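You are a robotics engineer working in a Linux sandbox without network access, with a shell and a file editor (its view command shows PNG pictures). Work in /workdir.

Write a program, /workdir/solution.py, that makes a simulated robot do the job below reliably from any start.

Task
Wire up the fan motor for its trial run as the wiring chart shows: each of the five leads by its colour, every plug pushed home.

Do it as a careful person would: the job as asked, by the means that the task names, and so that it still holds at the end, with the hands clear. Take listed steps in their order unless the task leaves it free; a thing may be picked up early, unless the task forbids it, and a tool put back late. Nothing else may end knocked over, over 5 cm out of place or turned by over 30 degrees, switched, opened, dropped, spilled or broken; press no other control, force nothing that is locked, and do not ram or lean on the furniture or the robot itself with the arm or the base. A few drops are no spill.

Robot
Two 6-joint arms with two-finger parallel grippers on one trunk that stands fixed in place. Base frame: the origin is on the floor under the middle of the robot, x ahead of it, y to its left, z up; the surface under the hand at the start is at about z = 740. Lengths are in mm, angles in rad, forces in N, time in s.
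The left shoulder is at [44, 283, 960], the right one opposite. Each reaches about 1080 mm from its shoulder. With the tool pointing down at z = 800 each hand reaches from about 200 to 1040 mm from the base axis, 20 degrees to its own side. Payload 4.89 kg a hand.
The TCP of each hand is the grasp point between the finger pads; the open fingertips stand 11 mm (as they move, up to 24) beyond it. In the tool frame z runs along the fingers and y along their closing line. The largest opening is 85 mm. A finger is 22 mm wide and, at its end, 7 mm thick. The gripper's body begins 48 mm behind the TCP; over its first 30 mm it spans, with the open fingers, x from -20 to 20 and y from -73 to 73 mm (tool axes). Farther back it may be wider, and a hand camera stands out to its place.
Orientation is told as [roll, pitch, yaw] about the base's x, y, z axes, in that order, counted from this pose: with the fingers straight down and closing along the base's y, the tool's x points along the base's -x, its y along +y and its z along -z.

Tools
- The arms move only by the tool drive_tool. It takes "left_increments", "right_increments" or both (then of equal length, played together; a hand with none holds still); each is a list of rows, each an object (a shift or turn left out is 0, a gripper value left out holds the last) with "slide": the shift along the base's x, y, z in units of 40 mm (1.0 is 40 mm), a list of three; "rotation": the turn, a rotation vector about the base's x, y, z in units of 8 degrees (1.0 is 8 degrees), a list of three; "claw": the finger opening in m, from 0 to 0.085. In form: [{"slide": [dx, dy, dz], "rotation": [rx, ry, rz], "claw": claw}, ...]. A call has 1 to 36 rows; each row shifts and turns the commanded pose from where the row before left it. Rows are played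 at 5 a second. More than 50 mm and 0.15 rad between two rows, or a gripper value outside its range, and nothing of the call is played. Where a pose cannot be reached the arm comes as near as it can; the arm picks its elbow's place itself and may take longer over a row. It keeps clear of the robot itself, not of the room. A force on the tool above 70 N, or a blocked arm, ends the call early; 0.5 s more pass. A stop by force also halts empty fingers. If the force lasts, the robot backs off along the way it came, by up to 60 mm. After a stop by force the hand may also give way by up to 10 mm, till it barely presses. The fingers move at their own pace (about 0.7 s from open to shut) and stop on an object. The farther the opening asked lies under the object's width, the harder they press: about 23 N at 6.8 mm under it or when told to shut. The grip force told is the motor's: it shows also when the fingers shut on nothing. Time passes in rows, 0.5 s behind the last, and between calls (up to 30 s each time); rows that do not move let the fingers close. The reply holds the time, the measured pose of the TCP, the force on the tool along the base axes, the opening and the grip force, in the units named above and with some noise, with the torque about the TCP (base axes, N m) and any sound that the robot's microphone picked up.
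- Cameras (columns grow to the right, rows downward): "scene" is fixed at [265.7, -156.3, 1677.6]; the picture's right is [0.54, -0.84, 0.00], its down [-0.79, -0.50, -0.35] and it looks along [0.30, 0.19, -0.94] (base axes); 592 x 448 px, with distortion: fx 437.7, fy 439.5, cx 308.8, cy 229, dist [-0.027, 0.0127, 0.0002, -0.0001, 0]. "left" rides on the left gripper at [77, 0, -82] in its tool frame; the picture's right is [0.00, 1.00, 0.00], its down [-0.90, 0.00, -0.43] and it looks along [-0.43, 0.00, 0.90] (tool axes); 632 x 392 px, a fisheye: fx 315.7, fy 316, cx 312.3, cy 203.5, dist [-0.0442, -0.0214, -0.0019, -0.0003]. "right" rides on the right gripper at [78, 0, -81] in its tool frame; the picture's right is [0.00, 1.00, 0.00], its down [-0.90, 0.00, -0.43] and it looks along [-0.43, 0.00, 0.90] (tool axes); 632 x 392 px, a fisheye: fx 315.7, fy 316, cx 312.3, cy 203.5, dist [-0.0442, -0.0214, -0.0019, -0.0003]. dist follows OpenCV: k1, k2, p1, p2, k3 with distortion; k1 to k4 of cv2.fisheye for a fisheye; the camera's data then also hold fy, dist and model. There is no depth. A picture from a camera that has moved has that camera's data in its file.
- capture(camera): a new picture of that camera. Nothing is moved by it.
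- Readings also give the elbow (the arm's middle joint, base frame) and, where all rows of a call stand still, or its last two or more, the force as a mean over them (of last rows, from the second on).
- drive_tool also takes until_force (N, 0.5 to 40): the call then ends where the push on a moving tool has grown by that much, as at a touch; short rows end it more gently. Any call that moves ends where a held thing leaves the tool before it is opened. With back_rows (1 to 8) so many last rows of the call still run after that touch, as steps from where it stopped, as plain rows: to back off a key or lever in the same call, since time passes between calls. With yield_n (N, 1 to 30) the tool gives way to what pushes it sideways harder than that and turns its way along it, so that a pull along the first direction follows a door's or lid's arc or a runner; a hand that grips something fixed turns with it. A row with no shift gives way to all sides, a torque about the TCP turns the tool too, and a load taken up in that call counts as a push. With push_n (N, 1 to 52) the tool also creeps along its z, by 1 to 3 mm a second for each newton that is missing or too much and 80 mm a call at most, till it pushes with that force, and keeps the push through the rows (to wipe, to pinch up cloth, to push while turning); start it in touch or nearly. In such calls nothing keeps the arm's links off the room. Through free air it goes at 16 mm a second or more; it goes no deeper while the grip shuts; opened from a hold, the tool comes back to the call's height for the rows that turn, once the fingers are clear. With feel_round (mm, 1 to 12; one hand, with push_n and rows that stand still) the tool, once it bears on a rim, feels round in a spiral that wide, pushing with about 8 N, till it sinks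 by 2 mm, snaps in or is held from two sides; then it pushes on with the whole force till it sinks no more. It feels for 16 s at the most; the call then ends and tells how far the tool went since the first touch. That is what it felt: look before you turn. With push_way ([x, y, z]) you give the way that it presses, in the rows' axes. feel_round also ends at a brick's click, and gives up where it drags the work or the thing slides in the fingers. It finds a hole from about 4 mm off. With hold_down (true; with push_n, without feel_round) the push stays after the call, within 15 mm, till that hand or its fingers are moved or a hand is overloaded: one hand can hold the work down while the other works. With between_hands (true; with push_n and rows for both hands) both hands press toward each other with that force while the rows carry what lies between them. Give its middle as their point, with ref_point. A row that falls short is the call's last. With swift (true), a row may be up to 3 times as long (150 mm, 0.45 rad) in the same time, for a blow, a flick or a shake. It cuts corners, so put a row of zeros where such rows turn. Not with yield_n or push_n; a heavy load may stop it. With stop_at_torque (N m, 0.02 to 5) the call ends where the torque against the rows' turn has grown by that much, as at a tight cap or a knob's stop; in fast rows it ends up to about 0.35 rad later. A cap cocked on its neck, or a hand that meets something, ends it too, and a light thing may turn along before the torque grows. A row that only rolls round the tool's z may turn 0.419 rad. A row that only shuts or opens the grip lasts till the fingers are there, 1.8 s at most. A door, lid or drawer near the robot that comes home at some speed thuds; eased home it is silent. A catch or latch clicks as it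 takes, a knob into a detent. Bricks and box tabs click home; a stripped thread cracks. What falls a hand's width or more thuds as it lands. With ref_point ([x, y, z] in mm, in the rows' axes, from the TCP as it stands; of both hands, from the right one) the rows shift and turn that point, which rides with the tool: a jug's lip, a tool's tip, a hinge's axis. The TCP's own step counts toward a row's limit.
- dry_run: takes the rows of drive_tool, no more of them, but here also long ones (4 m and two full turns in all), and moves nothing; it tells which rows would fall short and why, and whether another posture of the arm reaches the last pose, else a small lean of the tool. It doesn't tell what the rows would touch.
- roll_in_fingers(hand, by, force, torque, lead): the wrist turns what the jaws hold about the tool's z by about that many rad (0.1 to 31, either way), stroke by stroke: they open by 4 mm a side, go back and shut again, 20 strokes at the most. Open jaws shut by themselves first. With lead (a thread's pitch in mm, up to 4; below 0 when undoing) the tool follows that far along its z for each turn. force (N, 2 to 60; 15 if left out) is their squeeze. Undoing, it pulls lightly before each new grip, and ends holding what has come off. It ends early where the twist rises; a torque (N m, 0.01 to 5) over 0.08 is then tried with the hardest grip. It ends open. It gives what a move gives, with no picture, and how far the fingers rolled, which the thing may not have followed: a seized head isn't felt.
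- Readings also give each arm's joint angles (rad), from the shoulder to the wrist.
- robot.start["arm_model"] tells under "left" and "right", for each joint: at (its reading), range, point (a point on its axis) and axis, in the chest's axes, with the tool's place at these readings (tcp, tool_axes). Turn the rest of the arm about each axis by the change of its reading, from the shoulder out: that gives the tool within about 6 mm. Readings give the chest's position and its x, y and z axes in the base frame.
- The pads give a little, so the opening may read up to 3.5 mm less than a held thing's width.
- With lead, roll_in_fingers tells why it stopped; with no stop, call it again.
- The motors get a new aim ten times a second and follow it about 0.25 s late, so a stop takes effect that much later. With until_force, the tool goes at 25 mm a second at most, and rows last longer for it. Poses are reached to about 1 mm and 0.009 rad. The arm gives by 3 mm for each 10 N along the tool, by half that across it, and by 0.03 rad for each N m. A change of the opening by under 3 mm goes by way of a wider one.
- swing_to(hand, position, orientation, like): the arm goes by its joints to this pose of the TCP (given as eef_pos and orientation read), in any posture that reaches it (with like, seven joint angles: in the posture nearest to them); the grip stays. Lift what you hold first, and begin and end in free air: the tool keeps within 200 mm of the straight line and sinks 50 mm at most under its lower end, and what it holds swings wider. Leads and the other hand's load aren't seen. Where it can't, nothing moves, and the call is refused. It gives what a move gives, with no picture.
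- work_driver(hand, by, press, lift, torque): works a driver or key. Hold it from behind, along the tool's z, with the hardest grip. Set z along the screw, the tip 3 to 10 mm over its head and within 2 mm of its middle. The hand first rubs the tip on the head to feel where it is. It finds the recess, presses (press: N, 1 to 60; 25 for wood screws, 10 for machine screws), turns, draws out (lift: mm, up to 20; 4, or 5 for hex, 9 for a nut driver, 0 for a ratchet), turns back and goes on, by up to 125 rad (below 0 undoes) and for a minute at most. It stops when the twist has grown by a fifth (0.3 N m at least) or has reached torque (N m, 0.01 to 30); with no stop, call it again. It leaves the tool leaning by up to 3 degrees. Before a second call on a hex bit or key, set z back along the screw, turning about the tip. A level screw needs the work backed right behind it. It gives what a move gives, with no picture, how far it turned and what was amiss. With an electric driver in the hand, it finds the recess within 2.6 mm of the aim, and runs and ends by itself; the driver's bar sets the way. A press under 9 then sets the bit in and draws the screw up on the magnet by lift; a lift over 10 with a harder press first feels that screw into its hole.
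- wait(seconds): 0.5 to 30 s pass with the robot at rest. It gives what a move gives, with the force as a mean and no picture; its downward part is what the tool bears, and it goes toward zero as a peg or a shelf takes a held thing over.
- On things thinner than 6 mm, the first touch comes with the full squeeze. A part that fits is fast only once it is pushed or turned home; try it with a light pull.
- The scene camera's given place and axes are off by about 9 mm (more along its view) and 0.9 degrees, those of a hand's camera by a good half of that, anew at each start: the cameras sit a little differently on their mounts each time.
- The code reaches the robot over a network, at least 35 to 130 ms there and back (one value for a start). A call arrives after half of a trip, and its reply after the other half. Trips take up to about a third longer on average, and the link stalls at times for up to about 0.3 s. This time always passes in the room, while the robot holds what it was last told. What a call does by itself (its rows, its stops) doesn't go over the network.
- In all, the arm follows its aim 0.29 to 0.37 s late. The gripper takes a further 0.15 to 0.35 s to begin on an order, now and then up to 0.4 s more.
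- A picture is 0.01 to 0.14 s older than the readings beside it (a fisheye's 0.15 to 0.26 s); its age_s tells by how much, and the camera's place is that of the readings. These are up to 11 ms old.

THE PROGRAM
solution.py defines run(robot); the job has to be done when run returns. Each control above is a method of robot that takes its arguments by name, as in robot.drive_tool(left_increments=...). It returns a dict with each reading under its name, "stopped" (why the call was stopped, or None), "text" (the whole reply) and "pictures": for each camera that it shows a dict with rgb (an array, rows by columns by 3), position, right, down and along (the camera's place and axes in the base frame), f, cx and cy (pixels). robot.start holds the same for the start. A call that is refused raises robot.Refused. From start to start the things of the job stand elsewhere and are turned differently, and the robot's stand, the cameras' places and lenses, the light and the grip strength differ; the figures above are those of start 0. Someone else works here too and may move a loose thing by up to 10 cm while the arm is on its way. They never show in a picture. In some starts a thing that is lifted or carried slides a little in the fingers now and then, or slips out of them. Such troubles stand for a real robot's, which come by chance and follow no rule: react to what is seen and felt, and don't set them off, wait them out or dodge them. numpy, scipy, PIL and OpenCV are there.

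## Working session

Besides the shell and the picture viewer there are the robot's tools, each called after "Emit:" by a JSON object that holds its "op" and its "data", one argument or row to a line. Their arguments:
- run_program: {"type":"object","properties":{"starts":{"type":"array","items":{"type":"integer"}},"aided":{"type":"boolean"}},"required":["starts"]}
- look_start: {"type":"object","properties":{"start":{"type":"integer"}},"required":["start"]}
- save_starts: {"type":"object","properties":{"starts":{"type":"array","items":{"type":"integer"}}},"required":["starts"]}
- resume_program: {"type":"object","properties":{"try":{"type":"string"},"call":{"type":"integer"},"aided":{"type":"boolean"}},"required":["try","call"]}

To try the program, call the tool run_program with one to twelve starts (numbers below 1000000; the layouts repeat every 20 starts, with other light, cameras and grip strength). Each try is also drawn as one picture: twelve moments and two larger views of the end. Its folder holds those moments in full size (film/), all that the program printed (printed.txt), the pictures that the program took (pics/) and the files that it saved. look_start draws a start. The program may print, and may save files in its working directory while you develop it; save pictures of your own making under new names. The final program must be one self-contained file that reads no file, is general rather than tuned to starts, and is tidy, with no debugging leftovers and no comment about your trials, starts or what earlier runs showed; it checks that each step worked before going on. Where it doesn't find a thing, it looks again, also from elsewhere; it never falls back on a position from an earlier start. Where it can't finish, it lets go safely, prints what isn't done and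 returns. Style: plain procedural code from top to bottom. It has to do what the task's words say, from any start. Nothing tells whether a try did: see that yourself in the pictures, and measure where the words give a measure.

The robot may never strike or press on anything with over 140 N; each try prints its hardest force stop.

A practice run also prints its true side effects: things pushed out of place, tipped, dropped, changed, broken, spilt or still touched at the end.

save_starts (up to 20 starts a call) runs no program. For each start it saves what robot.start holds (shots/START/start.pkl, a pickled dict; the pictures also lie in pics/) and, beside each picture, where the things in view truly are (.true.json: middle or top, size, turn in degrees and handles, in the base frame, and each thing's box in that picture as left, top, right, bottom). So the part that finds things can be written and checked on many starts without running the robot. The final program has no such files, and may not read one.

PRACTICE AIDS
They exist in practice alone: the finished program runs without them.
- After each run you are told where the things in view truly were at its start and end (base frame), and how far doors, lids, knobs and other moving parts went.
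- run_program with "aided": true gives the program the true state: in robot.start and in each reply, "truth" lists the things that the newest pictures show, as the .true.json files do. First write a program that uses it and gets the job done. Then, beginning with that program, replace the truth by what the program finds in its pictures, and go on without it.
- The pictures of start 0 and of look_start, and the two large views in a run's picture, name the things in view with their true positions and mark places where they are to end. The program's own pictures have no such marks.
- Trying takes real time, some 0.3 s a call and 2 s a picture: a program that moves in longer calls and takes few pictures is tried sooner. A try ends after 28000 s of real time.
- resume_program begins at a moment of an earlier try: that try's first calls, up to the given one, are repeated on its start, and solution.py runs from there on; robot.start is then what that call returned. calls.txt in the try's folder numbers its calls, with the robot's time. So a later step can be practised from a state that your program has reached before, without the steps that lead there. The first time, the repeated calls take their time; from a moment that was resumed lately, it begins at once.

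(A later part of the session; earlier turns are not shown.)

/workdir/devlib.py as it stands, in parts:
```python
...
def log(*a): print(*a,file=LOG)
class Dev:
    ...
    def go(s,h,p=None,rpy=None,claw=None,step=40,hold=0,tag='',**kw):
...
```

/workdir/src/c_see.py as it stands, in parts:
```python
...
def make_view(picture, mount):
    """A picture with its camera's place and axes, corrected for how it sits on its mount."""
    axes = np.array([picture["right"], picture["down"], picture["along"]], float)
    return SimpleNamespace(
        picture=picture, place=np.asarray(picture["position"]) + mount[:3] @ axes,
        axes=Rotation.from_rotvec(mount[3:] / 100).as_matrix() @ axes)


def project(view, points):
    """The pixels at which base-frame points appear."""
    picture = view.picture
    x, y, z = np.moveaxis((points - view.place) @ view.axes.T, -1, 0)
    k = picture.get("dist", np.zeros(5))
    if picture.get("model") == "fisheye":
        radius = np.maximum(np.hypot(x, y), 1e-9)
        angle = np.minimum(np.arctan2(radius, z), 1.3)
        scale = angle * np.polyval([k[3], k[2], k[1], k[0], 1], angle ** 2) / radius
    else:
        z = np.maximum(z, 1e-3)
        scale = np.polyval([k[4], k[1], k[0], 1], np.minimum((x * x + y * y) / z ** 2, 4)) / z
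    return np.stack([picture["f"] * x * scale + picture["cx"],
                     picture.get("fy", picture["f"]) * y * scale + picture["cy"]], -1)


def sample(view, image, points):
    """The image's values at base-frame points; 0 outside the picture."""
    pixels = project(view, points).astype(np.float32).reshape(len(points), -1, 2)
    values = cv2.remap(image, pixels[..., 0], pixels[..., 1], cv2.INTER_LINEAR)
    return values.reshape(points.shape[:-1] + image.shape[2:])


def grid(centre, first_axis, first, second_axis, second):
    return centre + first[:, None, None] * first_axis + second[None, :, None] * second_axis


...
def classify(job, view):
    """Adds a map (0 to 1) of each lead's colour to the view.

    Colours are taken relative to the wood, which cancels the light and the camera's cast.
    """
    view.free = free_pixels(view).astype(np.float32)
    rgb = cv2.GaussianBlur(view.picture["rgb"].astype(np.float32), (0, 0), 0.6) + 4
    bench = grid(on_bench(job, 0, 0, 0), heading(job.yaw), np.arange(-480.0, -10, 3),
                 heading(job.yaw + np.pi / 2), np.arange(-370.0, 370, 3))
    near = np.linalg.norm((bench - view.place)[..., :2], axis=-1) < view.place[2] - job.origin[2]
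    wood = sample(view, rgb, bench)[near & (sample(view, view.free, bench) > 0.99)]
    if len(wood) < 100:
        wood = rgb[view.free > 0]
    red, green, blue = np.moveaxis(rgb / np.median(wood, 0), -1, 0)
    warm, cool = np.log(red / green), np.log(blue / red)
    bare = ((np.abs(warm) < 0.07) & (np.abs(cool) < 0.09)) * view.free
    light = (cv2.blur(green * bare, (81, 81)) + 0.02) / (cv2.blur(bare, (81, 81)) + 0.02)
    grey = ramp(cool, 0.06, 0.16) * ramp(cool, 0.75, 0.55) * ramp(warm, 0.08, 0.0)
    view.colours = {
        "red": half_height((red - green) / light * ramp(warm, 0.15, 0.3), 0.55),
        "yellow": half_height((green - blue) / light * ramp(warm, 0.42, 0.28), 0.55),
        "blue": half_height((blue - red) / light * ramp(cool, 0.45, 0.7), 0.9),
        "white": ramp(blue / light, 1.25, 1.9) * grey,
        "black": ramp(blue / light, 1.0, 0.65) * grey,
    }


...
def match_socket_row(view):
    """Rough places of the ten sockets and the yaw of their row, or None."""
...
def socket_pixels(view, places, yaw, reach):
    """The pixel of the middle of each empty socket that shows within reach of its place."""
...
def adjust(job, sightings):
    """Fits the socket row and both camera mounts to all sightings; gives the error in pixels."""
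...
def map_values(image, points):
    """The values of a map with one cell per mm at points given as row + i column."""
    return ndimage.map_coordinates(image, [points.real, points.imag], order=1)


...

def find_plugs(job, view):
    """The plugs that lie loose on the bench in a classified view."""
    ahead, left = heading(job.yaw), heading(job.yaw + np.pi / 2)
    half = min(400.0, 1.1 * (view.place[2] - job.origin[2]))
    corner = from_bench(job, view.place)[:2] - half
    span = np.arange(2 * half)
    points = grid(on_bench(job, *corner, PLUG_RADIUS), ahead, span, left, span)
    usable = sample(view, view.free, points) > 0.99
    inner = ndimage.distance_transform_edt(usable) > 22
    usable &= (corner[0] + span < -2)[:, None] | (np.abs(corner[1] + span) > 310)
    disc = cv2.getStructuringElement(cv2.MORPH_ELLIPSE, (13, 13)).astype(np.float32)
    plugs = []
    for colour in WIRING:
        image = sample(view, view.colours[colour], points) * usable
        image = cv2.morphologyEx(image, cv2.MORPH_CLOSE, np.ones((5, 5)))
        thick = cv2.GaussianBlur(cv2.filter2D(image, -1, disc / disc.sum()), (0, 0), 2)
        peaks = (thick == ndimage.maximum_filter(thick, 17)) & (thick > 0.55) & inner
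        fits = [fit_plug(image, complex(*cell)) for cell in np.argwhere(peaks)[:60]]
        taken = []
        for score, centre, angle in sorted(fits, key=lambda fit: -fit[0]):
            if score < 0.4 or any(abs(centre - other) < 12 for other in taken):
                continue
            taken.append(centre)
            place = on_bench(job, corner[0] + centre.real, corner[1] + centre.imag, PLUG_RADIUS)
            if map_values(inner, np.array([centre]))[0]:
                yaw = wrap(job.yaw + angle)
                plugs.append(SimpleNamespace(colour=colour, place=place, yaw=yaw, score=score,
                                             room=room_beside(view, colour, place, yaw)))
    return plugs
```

View /workdir/v/a.png

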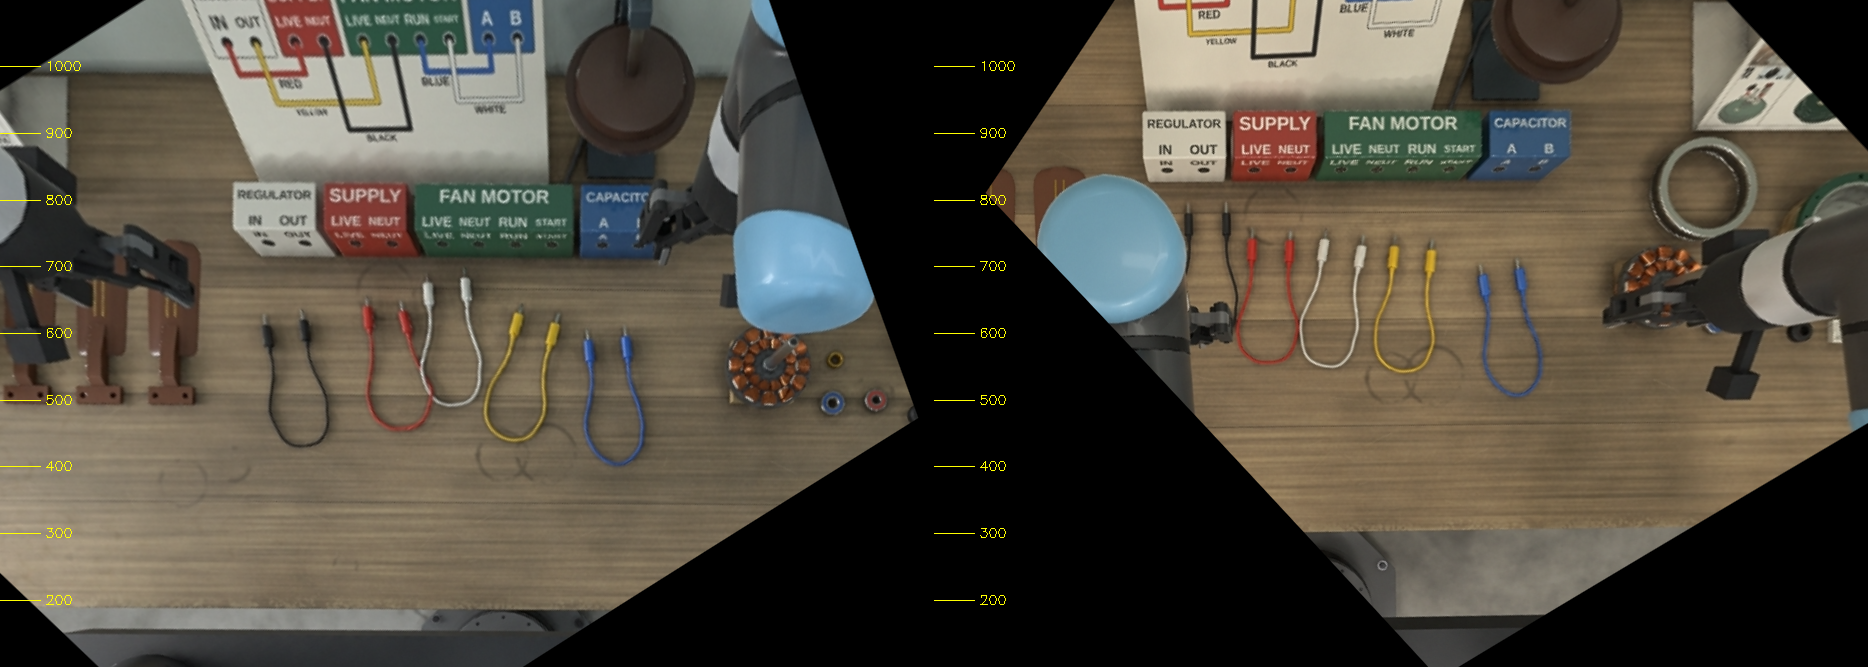

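```bash
cd /workdir
cat > src/a_head.py <<'E'
"""Wire up the fan motor: plug the five leads into the sockets that the wiring chart gives them.

Each lead is taken by one plug and lifted clear of the others. Its far end is laid on the empty
part of the bench and the held plug is pushed home; then the far plug is fetched and pushed home.
Lengths are in mm, angles in rad, forces in N. A pose is [x, y, z, roll, pitch, yaw] of a TCP.
"""
import itertools
from types import SimpleNamespace

import cv2
import numpy as np
from scipy import ndimage
from scipy.optimize import least_squares
from scipy.spatial.transform import Rotation

# The sockets from left to right, and the chart's leads between them.
SOCKETS = ["regulator IN", "regulator OUT", "supply LIVE", "supply NEUT", "motor LIVE",
           "motor NEUT", "motor RUN", "motor START", "capacitor A", "capacitor B"]
WIRING = {"red": (0, 2), "yellow": (1, 4), "black": (3, 5), "blue": (6, 8), "white": (7, 9)}

# Sizes of the terminal boxes and the leads.
SOCKET_Y = 264.0 - np.cumsum([0, 52, 72, 52, 72, 52, 52, 52, 72, 52])
SOCKET_Z = 42.0
BENCH_Z = 740.0
PLUG_RADIUS, PLUG_BODY, PIN = 6.5, 30.0, 18.0
TETHER = 375.0          # how far a held plug may get from the socket that holds its other end
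HANG_HEIGHT = 450.0     # a lead held by one plug at this height hangs clear of the bench

# The hands.
SIDE = {"left": 1, "right": -1}
FINGERTIP = 24.0        # below the TCP, with the fingers nearly shut
OPEN, AJAR = 85.0, 24.0
GRIP_DEPTH = 17.0       # from the front of a plug's body back to the TCP
HOVER = 115.0           # the TCP's height over the bench for a close look
WRIST_TURN = 2.97
UP = np.array([0.0, 0.0, 1.0])


class Mishap(Exception):
    """A step did not work; the hand lets go and the job goes on from a new look."""


def heading(angle):
    return np.array([np.cos(angle), np.sin(angle), 0.0])


def wrap(angle):
    return (angle + np.pi) % (2 * np.pi) - np.pi


def ramp(value, low, high):
    return np.clip((value - low) / (high - low), 0.0, 1.0)


def on_bench(job, x, y, z):
    """The base-frame point x behind the boxes' fronts, y left of their middle, z over the bench."""
    return job.origin + x * heading(job.yaw) + y * heading(job.yaw + np.pi / 2) + z * UP


def from_bench(job, point):
    """The reverse of on_bench."""
    axes = np.array([heading(job.yaw), heading(job.yaw + np.pi / 2), UP])
    return (point - job.origin) @ axes.T


def bench_pose(job, x, y, z, roll=0.0, pitch=0.0, yaw=0.0):
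    return np.r_[on_bench(job, x, y, z), roll, pitch, job.yaw + yaw]


def socket_place(job, socket):
    return on_bench(job, 0.0, SOCKET_Y[socket], SOCKET_Z)


E
cat > src/b_move.py <<'E'
# ---------------------------------------------------------------- moving

def shifted(pose, shift):
    return pose + np.r_[shift, 0.0, 0.0, 0.0]


def turn_of(pose):
    return Rotation.from_euler("xyz", pose[3:])


def pose_of(job, hand):
    """The hand's measured pose, with the yaw counted the way its wrist is wound."""
    pose = np.r_[job.reading[hand + "_eef_pos"], job.reading[hand + "_orientation"]]
    joints = job.reading[hand + "_joint angles"]
    wound = SIDE[hand] * (joints[6] - joints[0])
    pose[5] = wound + wrap(pose[5] - wound)
    return pose


def force_on(job, hand):
    return np.array(job.reading[hand + "_contact_force"])


def holds_plug(job, hand):
    return (job.reading[hand + "_finger_force"] > 5
            and abs(job.reading[hand + "_grip_width"] - 2 * PLUG_RADIUS) < 2.5)


def arm_base(hand):
    return np.array([60.0, 420.0 * SIDE[hand]])


def reach_at(z):
    """How far from its base an arm gets at this height, with the fingers pointing down."""
    return np.hypot(np.sqrt(800.0 ** 2 - (z - 718.0) ** 2) + 100.0, 133.0)


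def reaches(hand, place):
    return 250 < np.linalg.norm(place[:2] - arm_base(hand)) < reach_at(place[2] + HOVER)


def drawn_in(hand, pose):
    """The pose, drawn toward the arm's base as far as it lies out of reach."""
    out = pose[:2] - arm_base(hand)
    scale = min(1.0, reach_at(pose[2]) / np.linalg.norm(out))
    return np.r_[arm_base(hand) + scale * out, pose[2:]]


def wrist_allows(hand, place, yaw):
    out = place[:2] - arm_base(hand)
    arm = np.arctan2(out[1], out[0]) + SIDE[hand] * np.arcsin(min(1, 133 / np.linalg.norm(out)))
    return abs(yaw - arm) < WRIST_TURN


def path_through(poses, step):
    """The poses, with enough others between them that each step fits into one row."""
    path = [poses[0]]
    for goal in poses[1:]:
        change = goal - path[-1]
        count = max(np.linalg.norm(change[:3]) / step, np.linalg.norm(change[3:]) / 0.14, 1)
        path += list(np.linspace(path[-1], goal, int(np.ceil(count)) + 1)[1:])
    return path


def rows_along(path):
    return [{"slide": ((end - start)[:3] / 40).tolist(),
             "rotation": ((turn_of(end) * turn_of(start).inv()).as_rotvec(degrees=True) / 8).tolist()}
            for start, end in zip(path, path[1:])]


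def still(count):
    return [{"slide": [0.0, 0.0, 0.0]} for _ in range(count)]


def drive(job, hand, rows, **options):
    """Plays the rows; gives the reason if they were stopped."""
    for first in range(0, len(rows), 36):
        try:
            job.reading = job.robot.drive_tool(**{hand + "_increments": rows[first:first + 36]},
                                               **options)
        except job.robot.Refused as refusal:
            raise Mishap(f"the {hand} arm refused a move: {refusal}")
        if job.reading["stopped"]:
            return job.reading["stopped"]
    return None


def move(job, hand, *poses, step=45.0, opening=None, within=6.0):
    """Takes the TCP through the poses, and corrects until it is that near to the last one."""
    path = path_through([pose_of(job, hand), *poses], step)
    for _ in range(5):
        rows = rows_along(path) + still(1)
        if opening is not None:
            rows[0]["claw"] = opening / 1000
        stopped = drive(job, hand, rows)
        now = pose_of(job, hand)
        if job.held and job.held.hand == hand and not holds_plug(job, hand):
            job.held = None
            raise Mishap("the plug slipped out of the fingers")
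        if stopped and np.linalg.norm(force_on(job, hand)) > 12:
            raise Mishap(f"the {hand} hand met something")
        misses = np.linalg.norm((np.array(path) - now) * [1, 1, 1, 80, 80, 80], axis=1)
        if misses[-1] < within:
            return
        rest = path[min(misses.argmin() + 1, len(path) - 1):] if stopped else path[-1:]
        path = path_through([now, *rest], step)
    if misses[-1] > max(4.0, within):
        raise Mishap(f"the {hand} hand did not get to its place")


def shift(job, hand, by, step=4.0, **options):
    """Shifts the TCP's aim without correcting it; gives the reason if it was stopped."""
    now = pose_of(job, hand)
    return drive(job, hand, rows_along(path_through([now, shifted(now, by)], step)) + still(1),
                 **options)


def set_fingers(job, hand, opening):
    drive(job, hand, [{"claw": opening / 1000}] + still(2))


def travel(job, hand, pose, **options):
    """Takes an empty hand to a pose over the things on the bench, the other one out of its way."""
    if job.at_work not in (None, hand):
        park(job, job.at_work)
    job.at_work = hand
    now = pose_of(job, hand)
    rise = job.origin[2] + HOVER - now[2]
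    move(job, hand, *([shifted(now, rise * UP)] if rise > 8 else []), pose, **options)


def park(job, hand):
    now = pose_of(job, hand)
    above = drawn_in(hand, shifted(now, max(0.0, BENCH_Z + 230 - now[2]) * UP))
    move(job, hand, above, np.array([450.0, 420.0 * SIDE[hand], 1050.0, 0, 0, 0]), within=15)
    job.at_work = None


E
python3 - <<'E'
s=open('/workdir/src/c_see.py').read()
s=s.replace('''    view.colours = {
        "red"''','''    view.colours = {
        "red"''')
s=s.replace('''        "black": ramp(blue / light, 1.0, 0.65) * grey,
    }
''','''    }
    rims = ndimage.maximum_filter(np.max(list(view.colours.values()), 0), 5)
    view.colours["black"] = ramp(blue / light, 1.0, 0.65) * grey * (1 - ramp(rims, 0.6, 0.9))
''')
s=s.replace("half = min(400.0, 1.1 * (view.place[2] - job.origin[2]))","half = 0.85 * (view.place[2] - job.origin[2])")
s=s.replace('''    usable &= (corner[0] + span < -2)[:, None] | (np.abs(corner[1] + span) > 310)
''','''    usable &= (corner[0] + span < -2)[:, None] & (np.abs(corner[1] + span) < 430)
''')
s=s.replace("score < 0.4 ","score < 0.55 ")
s=s.replace('''            if map_values(inner, np.array([centre]))[0]:
''','''            if map_values(inner, np.array([centre]))[0] and not in_socket(job, view, colour, place):
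''')
s=s.replace('''def find_plugs(job, view):''','''def in_socket(job, view, colour, place):
    """Whether what shows at this place on the bench is a plug up in its socket."""
    camera, seen = from_bench(job, view.place), from_bench(job, place)
    x, y, _ = camera + (seen - camera) * (SOCKET_Z - camera[2]) / (seen[2] - camera[2])
    return any(socket in job.plugged and x > -42 and abs(y - SOCKET_Y[socket]) < 9
               for socket in WIRING[colour])


def find_plugs(job, view):''')
s=s.replace('''def project(view, points):''','''def look(job, hand):
    """A view from the hand's camera, taken once the hand is at rest."""
    drive(job, hand, still(1))
    view = make_view(job.robot.capture(camera=hand)["pictures"][hand], job.mount[hand])
    pose = pose_of(job, hand)
    view.tcp, view.tool = pose[:3], turn_of(pose).as_matrix() * [-1, 1, -1]
    view.opening = job.reading[hand + "_grip_width"]
    return view


def project(view, points):''')
s+='''

def find_shoulder(view, colour, expected, yaw):
    """How far ahead of its expected place the rear of a level plug's body shows, or None.

    Seen from behind, the outline of the rear face is its lower part; the cable hides its middle.
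    """
    along = np.arange(-26.0, 22, 0.25)
    points = grid(expected - 4 * UP, heading(yaw), along,
                  heading(yaw + np.pi / 2), np.arange(-11.0, 11.1, 0.25))
    width = sample(view, view.colours[colour], points).sum(1) * 0.25
    step = np.r_[-np.ones(20), 0, np.ones(20)] / 20
    rise = ndimage.correlate1d(np.clip(width, 5.5, 12.0), step, mode="nearest")
    edge = rise.argmax()
    return along[edge] if rise[edge] > 2.5 and 20 < edge < len(along) - 20 else None


'''
open('/workdir/src/c_see.py','w').write(s)
E
cat > src/d_job.py <<'E'
# ---------------------------------------------------------------- looking round

def first_sight(job, hand):
    """Looks ahead from several places until the row of sockets shows."""
    for x, y, z in ((540, 90, 930), (600, 30, 920), (480, 170, 960), (640, 150, 920), (440, 0, 930)):
        travel(job, hand, np.array([x, y * SIDE[hand], z, 0.0, -0.55, 0.0]), opening=OPEN)
        view = look(job, hand)
        row = match_socket_row(view)
        if row and len(pixels := socket_pixels(view, *row, reach=8)) >= 5:
            return row, (hand, view.picture, pixels)
    raise Mishap("the sockets were not found")


def survey(job):
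    """Measures the row of sockets and the mounts of both hand cameras, and notes the plugs."""
    sightings = []
    for hand, side in SIDE.items():
        (places, yaw), sighting = first_sight(job, hand)
        if not sightings:
            job.origin, job.yaw = places.mean(0) - SOCKET_Z * UP, yaw
        sightings.append(sighting)
        error = adjust(job, sightings)
        for x, y, z, *angles in ((-100, 200, 125, 0.3 * side, -0.25, -0.5 * side),
                                 (-100, 50, 125, -0.3 * side, -0.25, 0.5 * side),
                                 (-50, 160, 115, 0.0, 0.0, 0.0)):
            travel(job, hand, bench_pose(job, x, y * side, z, *angles))
            view = look(job, hand)
            places = [socket_place(job, socket) for socket in range(len(SOCKETS))]
            if pixels := socket_pixels(view, places, job.yaw, reach=9):
                sightings.append((hand, view.picture, pixels))
                error = adjust(job, sightings)
        if error > 0.6:
            raise Mishap("the views of the sockets do not agree")
        look_down(job, hand, -125, 150 * side, 340)


def look_down(job, hand, x, y, height):
    """The loose plugs in view with the camera at that height over a place on the bench."""
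    pose = drawn_in(hand, bench_pose(job, x + 59, y, height - 96, pitch=0.2))
    travel(job, hand, pose, opening=OPEN, within=15)
    view = look(job, hand)
    classify(job, view)
    plugs = find_plugs(job, view)
    for colour in WIRING:
        places = [plug.place for plug in plugs if plug.colour == colour and plug.score > 0.68]
        if places:
            job.last_seen[colour] = from_bench(job, np.mean(places, 0))
    return plugs


def viewpoints(job, colour):
    """Where to look for a lead's plugs: first where it was last, then all over the bench."""
    last = job.last_seen.get(colour, np.array([-125.0, 0.0, 0.0]))
    yield min(last[0], -100), last[1], 290
    for xs, ys, height in (((-125, -290, -440), (160, -160), 350),
                           ((-90, -220, -360), (290, 0, -290), 270)):
        for x, y in sorted(itertools.product(xs, ys),
                           key=lambda spot: (spot[1] * last[1] < 0, np.hypot(*(spot - last[:2])))):
            yield x, y, height


def choose_order(job):
    """The order of the leads in which finished ones come to lie least over those still loose."""
    def covers(first, later):
        left, right = SOCKET_Y[list(WIRING[first])]
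        y = job.last_seen[later][1] if later in job.last_seen else np.inf
        return ramp(max(y - left, right - y), 60, -10)

    return list(min(itertools.permutations(WIRING),
                    key=lambda order: sum(covers(*pair) for pair in itertools.combinations(order, 2))))


# ---------------------------------------------------------------- taking a plug

def usual_hand(colour):
    return "left" if SOCKET_Y[list(WIRING[colour])].mean() > 0 else "right"


def merit(job, plug):
    """Above 1 for a plug that is clearly seen, has room for the fingers and has not failed."""
    failures = sum(np.linalg.norm(plug.place - place) < 20 for place in job.failed_at)
    return (ramp(plug.score, 0.5, 0.75) + ramp(min(plug.room), 11, 21) - 0.6 * failures
            + 0.2 * reaches(usual_hand(plug.colour), plug.place) - 0.7)


def choose_plug(job, colour):
    """Looks for the lead's loose plugs, and gives the one that is best to take."""
    plugs = []
    for count, (x, y, height) in enumerate(viewpoints(job, colour)):
        hand = usual_hand(colour)
        if y * SIDE[hand] < -140:
            hand = "left" if y > 0 else "right"
        plugs += [plug for plug in look_down(job, hand, x, y, height) if plug.colour == colour]
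        best = max(plugs, key=lambda plug: merit(job, plug), default=None)
        if best and (merit(job, best) > 0.9 or count >= 1 and best.score > 0.65):
            return best
    if not plugs:
        raise Mishap(f"no loose {colour} plug was found")
    return best


def grip_pose(plug, yaw, height):
    place = plug.place - (GRIP_DEPTH - PLUG_BODY / 2) * heading(plug.yaw)
    return np.r_[place + (height - PLUG_RADIUS) * UP, 0.0, 0.0, yaw]


def look_closely(job, hand, plug, yaw):
    """Hovers over the plug until it shows right under the hand; gives it and the hand's yaw."""
    for _ in range(3):
        travel(job, hand, grip_pose(plug, yaw, HOVER), opening=AJAR)
        view = look(job, hand)
        classify(job, view)
        near = min((other for other in find_plugs(job, view) if other.colour == plug.colour),
                   key=lambda other: np.linalg.norm(other.place - plug.place), default=None)
        if near is None or abs(turn := wrap(near.yaw - plug.yaw)) > 0.7:
            break
        moved, plug, yaw = np.linalg.norm(near.place - plug.place), near, yaw + turn
        if moved < 12 and abs(turn) < 0.2:
            return plug, yaw
    raise Mishap(f"the {plug.colour} plug is not where it was")


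def take(job, hand, plug, yaw):
    """Grips a plug that lies on the bench and lifts it a little."""
    plug, yaw = look_closely(job, hand, plug, yaw)
    room = min(plug.room)
    clearance = 1.2 if room >= 17 else 4.6
    pose = grip_pose(plug, yaw, FINGERTIP + clearance)
    move(job, hand, shifted(pose, 45 * UP), shifted(pose, 17 * UP), within=1.2,
         opening=np.clip(2 * (room - 9), 19, AJAR))
    shift(job, hand, pose[:3] - pose_of(job, hand)[:3], until_force=7)
    if pose_of(job, hand)[2] > pose[2] + 5.5 - clearance + 1:
        raise Mishap(f"something is in the way beside the {plug.colour} plug")
    set_fingers(job, hand, 0)
    if not holds_plug(job, hand) or job.reading[hand + "_grip_width"] > 14.2:
        raise Mishap(f"the {plug.colour} plug was not gripped cleanly")
    job.held = SimpleNamespace(hand=hand, colour=plug.colour, taken_at=pose_of(job, hand))


def put_down(job, pose):
    """Lays the held plug on the bench and leaves it."""
    hand = job.held.hand
    move(job, hand, shifted(pose, 70 * UP), shifted(pose, 20 * UP), step=30)
    shift(job, hand, -19 * UP, until_force=7)
    job.last_seen[job.held.colour] = from_bench(job, pose[:3])
    job.held = None
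    set_fingers(job, hand, AJAR)


def let_go(job):
    """After a mishap: puts a held plug back where it lay, and raises the open hand."""
    hand = job.at_work
    if hand is None:
        return
    try:
        if job.held:
            now = pose_of(job, hand)
            if now[2] < job.origin[2] + HOVER:
                move(job, hand, shifted(now, -20 * heading(job.yaw)),
                     shifted(now, 60 * UP - 30 * heading(job.yaw)), step=20, within=15)
            put_down(job, job.held.taken_at)
    except Mishap as mishap:
        print(f"Could not put the plug back: {mishap}.")
    job.held = None
    set_fingers(job, hand, AJAR)
    shift(job, hand, max(0.0, job.origin[2] + HOVER - pose_of(job, hand)[2]) * UP, step=20)


# ---------------------------------------------------------------- carrying

def hang_and_lay(job, socket, side):
    """Lifts the held lead clear of the others and lays it out from the near bench to a socket.

    The far plug comes down on the given side of the socket and is dragged a little, which
    leaves it pointing away from the socket.
    """
    hand, start = job.held.hand, job.held.taken_at
    move(job, hand, *[drawn_in(hand, shifted(start, rise * UP))
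                      for rise in np.linspace(40, HANG_HEIGHT - FINGERTIP, 6)], step=30, within=15)
    landing = np.array([-410.0, SOCKET_Y[socket] + 190 * side, 0.0])
    yaw = np.arctan2(-190 * side, 367)
    lay = [bench_pose(job, *(landing + distance * heading(yaw) + height * UP), yaw=yaw * share)
           for distance, height, share in ((75, HANG_HEIGHT, 1), (85, 385, 1), (190, 320, 1),
                                           (280, 240, 1), (345, 165, 0.6), (392, 105, 0))]
    move(job, hand, lay[0], step=30, within=15)
    drive(job, hand, still(5))
    move(job, hand, *lay[1:], step=22, within=15)
    job.last_seen[job.held.colour] = landing + 45 * heading(yaw)


def swing_round(job, anchor, goal):
    """Carries the held plug to a pose on an arc that keeps the lead slack from its other end."""
    start, fixed = job.held.taken_at, socket_place(job, anchor)
    outward = np.sign(from_bench(job, goal[:3])[1] - SOCKET_Y[anchor]) * heading(job.yaw + np.pi / 2)
    bow = min(1.0, abs(goal[5] - start[5]) / 2.5)
    arc = [shifted(start, 35 * UP)]
    for share in np.linspace(0.1, 1, 10):
        pose = shifted(start + share * (goal - start),
                       np.sin(np.pi * share) * (45 * bow * outward + 55 * UP) + 55 * (1 - share) * UP)
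        pose[:3] = fixed + (pose[:3] - fixed) * min(1, TETHER / np.linalg.norm(pose[:3] - fixed))
        arc.append(pose)
    move(job, job.held.hand, *arc, step=30, within=15)


# ---------------------------------------------------------------- plugging in

def push_of(job, hand):
    return -force_on(job, hand) @ heading(job.yaw)


def press_home(job, hand, home):
    """Presses the plug in until it takes a firm push, eases off and lets go of it."""
    ahead = heading(job.yaw)
    shift(job, hand, ((home[:3] - pose_of(job, hand)[:3]) @ ahead + 5 - 0.3 * push_of(job, hand))
          * ahead, step=3)
    for _ in range(3):
        if push_of(job, hand) < 17:
            shift(job, hand, 2.5 * ahead)
    shift(job, hand, -0.3 * (push_of(job, hand) - 1) * ahead)
    job.held = None
    set_fingers(job, hand, AJAR)


def insert(job, socket):
    """Brings the held plug's pin into a socket and presses it home."""
    hand, colour, ahead = job.held.hand, job.held.colour, heading(job.yaw)
    height = job.held.taken_at[2] - job.origin[2] - PLUG_RADIUS + SOCKET_Z
    home = bench_pose(job, -GRIP_DEPTH, SOCKET_Y[socket], height)
    move(job, hand, shifted(home, -(PIN + 10) * ahead), step=20, within=0.9)
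    view = look(job, hand)
    classify(job, view)
    rear = view.tcp - (PLUG_BODY - GRIP_DEPTH) * ahead - (height - SOCKET_Z) * UP
    slip = find_shoulder(view, colour, rear, job.yaw)
    if slip is None or abs(slip) > 6:
        raise Mishap(f"the {colour} plug has shifted in the fingers")
    home = shifted(home, -slip * ahead)
    entered = shifted(home, -6 * ahead)
    if shift(job, hand, entered[:3] - pose_of(job, hand)[:3], step=3, until_force=13):
        if (home[:3] - pose_of(job, hand)[:3]) @ ahead > PIN - 6:
            drive(job, hand, still(3), push_n=14, push_way=ahead.tolist(), feel_round=8)
        if (home[:3] - pose_of(job, hand)[:3]) @ ahead > PIN - 6:
            raise Mishap(f"the {colour} plug did not find {SOCKETS[socket]}")
    job.plugged.add(socket)
    press_home(job, hand, home)


def gap_at(job, view, colour, socket):
    """How far a plug stands out of its socket in a classified view, or None if it is not seen."""
    rear = on_bench(job, -PLUG_BODY, SOCKET_Y[socket], SOCKET_Z)
    ahead = find_shoulder(view, colour, rear, job.yaw)
    return None if ahead is None else -ahead


def check_plug(job, hand, colour, socket):
    """Looks whether a plug is home, presses it again if not, and forgets it if it is gone."""
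    for _ in range(3):
        for x, y, z in ((-20, 0, 125), (0, 25, 135), (-35, -25, 115)):
            travel(job, hand, bench_pose(job, x, SOCKET_Y[socket] + y, z), opening=AJAR)
            view = look(job, hand)
            classify(job, view)
            gap = gap_at(job, view, colour, socket)
            if gap is not None:
                break
        if gap is None or gap > PIN - 3:
            job.plugged.discard(socket)
            raise Mishap(f"the {colour} plug is not in {SOCKETS[socket]}")
        if gap < 2.2:
            return
        home = bench_pose(job, -GRIP_DEPTH, SOCKET_Y[socket], SOCKET_Z + FINGERTIP - PLUG_RADIUS)
        grip = shifted(home, -gap * heading(job.yaw))
        move(job, hand, shifted(grip, 50 * UP), grip, step=15, within=1.0)
        set_fingers(job, hand, 0)
        press_home(job, hand, home)
    raise Mishap(f"the {colour} plug does not go home in {SOCKETS[socket]}")


def move_plug(job, plug, yaw, goal):
    """Shifts a plug that no hand can take all the way: it is gripped from whichever end the
    wrist allows, and laid down at the goal pose."""
    for hand, flip in itertools.product(SIDE, (0, np.pi, -np.pi)):
        if all(reaches(hand, place) and wrist_allows(hand, place, angle + flip)
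               for place, angle in ((plug.place, yaw), (goal[:3], goal[5]))):
            take(job, hand, plug, yaw + flip)
            move(job, hand, shifted(job.held.taken_at, 70 * UP), step=25)
            put_down(job, goal + [0, 0, 0, 0, 0, flip])
            return
    raise Mishap(f"the {plug.colour} plug is out of reach")


def fits(job, hand, plug, yaw, socket):
    return (reaches(hand, plug.place) and wrist_allows(hand, plug.place, yaw)
            and reaches(hand, on_bench(job, -GRIP_DEPTH, SOCKET_Y[socket], 0)))


def plug_first_end(job, plug):
    """Each hand starts with the socket on its own side, which suits its wrist for the second."""
    for hand in sorted(SIDE, key=lambda hand: hand != usual_hand(plug.colour)):
        socket = WIRING[plug.colour][hand == "right"]
        if fits(job, hand, plug, plug.yaw, socket):
            take(job, hand, plug, plug.yaw)
            hang_and_lay(job, socket, -SIDE[hand])
            insert(job, socket)
            check_plug(job, hand, plug.colour, socket)
            return
    x, y, _ = from_bench(job, plug.place)
    yaw = np.clip(wrap(plug.yaw - job.yaw), -1.5, 1.5)
    move_plug(job, plug, plug.yaw, bench_pose(job, min(x, -200), 0.6 * y, FINGERTIP + 1, yaw=yaw))


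def plug_second_end(job, plug, anchor, socket):
    """The plug is turned toward its socket's side, so that the lead ends in a plain loop."""
    side = np.sign(SOCKET_Y[socket] - SOCKET_Y[anchor])
    yaw = job.yaw + side * ((side * (plug.yaw - job.yaw) + 1.3) % (2 * np.pi) - 1.3)
    for hand in sorted(SIDE, key=lambda hand: SIDE[hand] * side):
        if fits(job, hand, plug, yaw, socket):
            take(job, hand, plug, yaw)
            swing_round(job, anchor, bench_pose(job, -60, SOCKET_Y[socket], 105))
            insert(job, socket)
            check_plug(job, hand, plug.colour, socket)
            return
    goal = bench_pose(job, -320, SOCKET_Y[anchor] + 130 * side, FINGERTIP + 1, yaw=2.2 * side)
    move_plug(job, plug, yaw, goal)


# ---------------------------------------------------------------- the job

def work_on(job, colour):
    """Brings a lead one step nearer to being plugged in."""
    plug = choose_plug(job, colour)
    empty = [socket for socket in WIRING[colour] if socket not in job.plugged]
    try:
        if len(empty) == 2:
            plug_first_end(job, plug)
        else:
            plug_second_end(job, plug, sum(WIRING[colour]) - empty[0], empty[0])
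    except Mishap:
        job.failed_at.append(plug.place)
        raise


def attempt(job, step, *arguments):
    """Runs a step; after a mishap, says so and lets go. Gives whether it worked."""
    try:
        step(job, *arguments)
        return True
    except Mishap as mishap:
        print(f"Trouble: {mishap}.")
        let_go(job)
        return False


def run(robot):
    job = SimpleNamespace(
        robot=robot, reading=robot.start, origin=BENCH_Z * UP, yaw=0.0,
        mount={hand: np.zeros(6) for hand in SIDE}, at_work="right", held=None,
        last_seen={}, failed_at=[], plugged=set())
    home = set()
    if attempt(job, survey) or attempt(job, survey):
        order = choose_order(job)
        for _ in range(4):
            for colour in order:
                for _ in range(5):
                    if not job.plugged.issuperset(WIRING[colour]):
                        attempt(job, work_on, colour)
            colours = {socket: colour for colour in WIRING for socket in WIRING[colour]}
            home = {socket for socket in sorted(job.plugged, reverse=job.at_work == "right")
                    if attempt(job, check_plug, "left" if SOCKET_Y[socket] > 0 else "right",
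                               colours[socket], socket)}
            if len(home) == len(SOCKETS):
                break
    if job.at_work:
        attempt(job, park, job.at_work)
    for colour, sockets in WIRING.items():
        for socket in set(sockets) - home:
            print(f"Not done: the {colour} lead is not home in {SOCKETS[socket]}.")
    if len(home) == len(SOCKETS):
        print("All five leads are plugged home as the chart shows.")
E
mkdir -p dev && cat > dev/hooks.py <<'E'


# ======== dev hooks
import json as _json, time as _time, traceback as _tb
np.set_printoptions(precision=1, suppress=True, linewidth=200)
_LOG = open('log.txt', 'w', buffering=1); _RD = open('views.jsonl', 'w', buffering=1)
_S = SimpleNamespace(depth=0, job=None, n=0, t=0, truth=None)
def _log(*a): print('  ' * _S.depth + ' '.join(str(x) for x in a), file=_LOG)
def _fmt(x):
    if isinstance(x, SimpleNamespace) and hasattr(x, 'room'):
        return f'<{x.colour} {from_bench(_S.job, x.place)[:2]} {np.degrees(x.yaw):.0f}d s{x.score:.2f} r{x.room[0]:.0f}/{x.room[1]:.0f}>'
    if isinstance(x, SimpleNamespace): return ''
    if isinstance(x, (list, tuple)): return '[' + ' '.join(_fmt(y) for y in x) + ']'
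    if isinstance(x, (float, np.floating)): return f'{x:.2f}'
    return str(x)
def _trace(name, args=True, result=False):
    fn = globals()[name]
    def wrapped(*a, **k):
        if a and hasattr(a[0], 'robot'): _S.job = a[0]
        if args: _log(f'> {name}', *[_fmt(x) for x in a[1:]], f'#{_S.n} t={_S.t}')
        _S.depth += 1
        try: r = fn(*a, **k)
        except Mishap as m:
            if not hasattr(m, 'said'): m.said = 1; _log('!! MISHAP', m, f'#{_S.n}')
            raise
        finally: _S.depth -= 1
        if result: _log(f'= {name}', _fmt(r))
        return r
    globals()[name] = wrapped
for _n in 'survey work_on take put_down let_go hang_and_lay swing_round insert press_home check_plug move_plug look_down'.split(): _trace(_n)
for _n in 'find_plugs find_shoulder choose_order choose_plug adjust'.split(): _trace(_n, False, True)
class _Robot:
    def __init__(s, r): s._r = r; s.start = r.start; s.Refused = r.Refused; s.last = r.start
    def drive_tool(s, **k):
        r = s._r.drive_tool(**k); _S.n += 1; s.last = r; _S.t = r['t']
        h = 'left' if 'left_increments' in k else 'right'
        rows = k[h + '_increments']
        extra = [x for x in r['text'].split('\n') if not x.startswith(('left', 'right', 't:', 'chest'))]
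        opt = {a: b for a, b in k.items() if 'incr' not in a and a != 'push_way'}
        p = np.array(r[h + '_eef_pos']); p = from_bench(_S.job, p) if _S.job else p
        if len(rows) > 1 or extra:
            _log(f". #{_S.n} {h[0]}{len(rows)} p={p} yaw={r[h + '_orientation'][2]:.2f} F={r[h + '_contact_force']} w={r[h + '_grip_width']} {opt or ''} {(r['stopped'] or '')[:110]} {[e[:160] for e in extra if not e.startswith('stopped')] or ''}")
        return r
    def capture(s, camera):
        r = s._r.capture(camera=camera); _S.n += 1; job = _S.job
        _RD.write(_json.dumps(dict(n=_S.n, hand=camera, reading={k: v for k, v in s.last.items() if k.startswith(camera)}, origin=list(job.origin), yaw=job.yaw,
                                   mount=list(job.mount[camera]), plugged=sorted(job.plugged), truth=r.get('truth'))) + '\n')
        if r.get('truth') and job.held:
            for t in r['truth']:
                if t['name'] == job.held.colour + ' plug' and np.linalg.norm(np.array(t['centre']) - s.last[camera + '_eef_pos']) < 50:
                    _log('T held', np.array(t['centre']) - s.last[camera + '_eef_pos'], t['yaw'], t['tilt'])
        return r
_run = run
def run(robot):
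    t0 = _time.time()
    try: _run(_Robot(robot))
    except Exception: _log(_tb.format_exc()); print(_tb.format_exc()[-600:])
    j = _S.job; _log('origin', j.origin, j.yaw, j.mount)
    print(f'sim {_S.t} real {_time.time() - t0:.0f} calls {_S.n}')
E
cat > build.py <<'E'
import sys,glob
s=''.join(open(f).read() for f in sorted(glob.glob('/workdir/src/*.py')))
if sys.argv[1]!='final':
    s+=open('/workdir/dev/hooks.py').read()
    for f in sys.argv[2:]: s+=open(f).read()
open('/workdir/solution.py','w').write(s)
compile(s,'solution.py','exec'); print(len(s.split('\n')),'lines')
E
python3 build.py dev; python3 -m pyflakes solution.py; cat runs/004_start0/calls.txt | head -8; ls runs/004_start0/pics | head -12; python3 -V
```

```text
925 lines
1 3.0 s drive_tool
2 5.0 s drive_tool
3 5.1 s capture
4 7.2 s drive_tool
5 7.3 s capture
6 9.1 s drive_tool
7 9.2 s capture
8 11.3 s drive_tool
000_left.json
000_left.png
000_right.json
000_right.png
000_scene.json
000_scene.png
003_left.json
003_left.png
006_left.json
006_left.png
008_left.json
008_left.png
Python 3.13.15
python3.13: No module named pyflakes
```

Emit:
{"op": "run_program", "data": {
  "starts": [0,14],
  "aided": true
}}

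```text
start 0: the program ran to its end; ended at 627 s after 383 calls; force stops 0; side effects: none; picture: runs/006_start0/film.png
truly, at the start (base frame, mm): red lead middle [524.0, 96.0, 744.0]; red plug middle [632.0, 139.0, 746.0], turned -84.0 degrees; red plug middle [625.0, 84.0, 746.0], turned -76.0 degrees; yellow lead middle [512.0, -82.0, 743.0]; yellow plug middle [623.0, -82.0, 746.0], turned -105.0 degrees; yellow plug middle [609.0, -136.0, 746.0], turned -105.0 degrees; black lead middle [502.0, 244.0, 743.0]; black plug middle [603.0, 288.0, 746.0], turned -81.0 degrees; black plug middle [612.0, 233.0, 746.0], turned -81.0 degrees; blue lead middle [481.0, -227.0, 743.0]; blue plug middle [585.0, -189.0, 746.0], turned -84.0 degrees; blue plug middle [590.0, -244.0, 746.0], turned -84.0 degrees; white lead middle [564.0, 15.0, 744.0]; white plug middle [667.0, 50.0, 746.0], turned -86.0 degrees; white plug middle [675.0, -6.0, 746.0], turned -86.0 degrees; wound stator middle [550.0, -445.0, 811.0], turned -90.0 degrees
truly, at the end (base frame, mm): red lead middle [607.0, 209.0, 759.0]; red plug middle [709.0, 270.0, 782.0], turned -90.0 degrees; red plug middle [709.0, 146.0, 782.0], turned -90.0 degrees; yellow lead middle [612.0, 123.0, 763.0]; yellow plug middle [709.0, 218.0, 782.0], turned -90.0 degrees; yellow plug middle [709.0, 22.0, 782.0], turned -90.0 degrees; black lead middle [606.0, 33.0, 761.0]; black plug middle [709.0, 94.0, 782.0], turned -90.0 degrees; black plug middle [709.0, -30.0, 782.0], turned -90.0 degrees; blue lead middle [607.0, -126.0, 791.0]; blue plug middle [708.0, -82.0, 786.0], turned -90.0 degrees; blue plug middle [709.0, -206.0, 782.0], turned -91.0 degrees; white lead middle [611.0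, -177.0, 772.0]; white plug middle [709.0, -258.0, 782.0], turned -90.0 degrees; white plug middle [708.0, -134.0, 782.0], turned -90.0 degrees; wound stator middle [550.0, -445.0, 811.0], turned -90.0 degrees
Trouble: the blue plug is not where it was.
Trouble: the plug slipped out of the fingers.
Trouble: the yellow plug was not gripped cleanly.
Trouble: the plug slipped out of the fingers.
All five leads are plugged home as the chart shows.
sim 627.1 real 690 calls 383

start 14: the program ran to its end; ended at 571 s after 344 calls; force stops 0; side effects: none; picture: runs/006_start14/film.png
truly, at the start (base frame, mm): red lead middle [613.0, 175.0, 743.0]; red plug middle [721.0, 198.0, 746.0], turned -93.0 degrees; red plug middle [719.0, 142.0, 746.0], turned -93.0 degrees; yellow lead middle [600.0, -30.0, 743.0]; yellow plug middle [709.0, -14.0, 746.0], turned -96.0 degrees; yellow plug middle [703.0, -69.0, 746.0], turned -96.0 degrees; black lead middle [652.0, 263.0, 743.0]; black plug middle [759.0, 291.0, 746.0], turned -90.0 degrees; black plug middle [759.0, 235.0, 746.0], turned -90.0 degrees; blue lead middle [565.0, -193.0, 743.0]; blue plug middle [667.0, -148.0, 746.0], turned -81.0 degrees; blue plug middle [676.0, -204.0, 746.0], turned -81.0 degrees; white lead middle [610.0, 82.0, 743.0]; white plug middle [720.0, 91.0, 746.0], turned -100.0 degrees; white plug middle [711.0, 36.0, 746.0], turned -100.0 degrees; wound stator middle [650.0, -395.0, 811.0], turned -90.0 degrees
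truly, at the end (base frame, mm): red lead middle [707.0, 257.0, 759.0]; red plug middle [809.0, 320.0, 782.0], turned -90.0 degrees; red plug middle [809.0, 196.0, 782.0], turned -90.0 degrees; yellow lead middle [715.0, 168.0, 764.0]; yellow plug middle [809.0, 268.0, 782.0], turned -90.0 degrees; yellow plug middle [809.0, 72.0, 782.0], turned -89.0 degrees; black lead middle [706.0, 80.0, 760.0]; black plug middle [809.0, 144.0, 782.0], turned -90.0 degrees; black plug middle [809.0, 20.0, 782.0], turned -90.0 degrees; blue lead middle [705.0, -90.0, 764.0]; blue plug middle [809.0, -32.0, 782.0], turned -90.0 degrees; blue plug middle [809.0, -156.0, 782.0], turned -90.0 degrees; white lead middle [706.0, -145.0, 761.0]; white plug middle [809.0, -84.0, 782.0], turned -90.0 degrees; white plug middle [809.0, -208.0, 782.0], turned -90.0 degrees; wound stator middle [650.0, -395.0, 811.0], turned -90.0 degrees
Trouble: the yellow plug is not in regulator OUT.
All five leads are plugged home as the chart shows.
sim 571.3 real 637 calls 344
```

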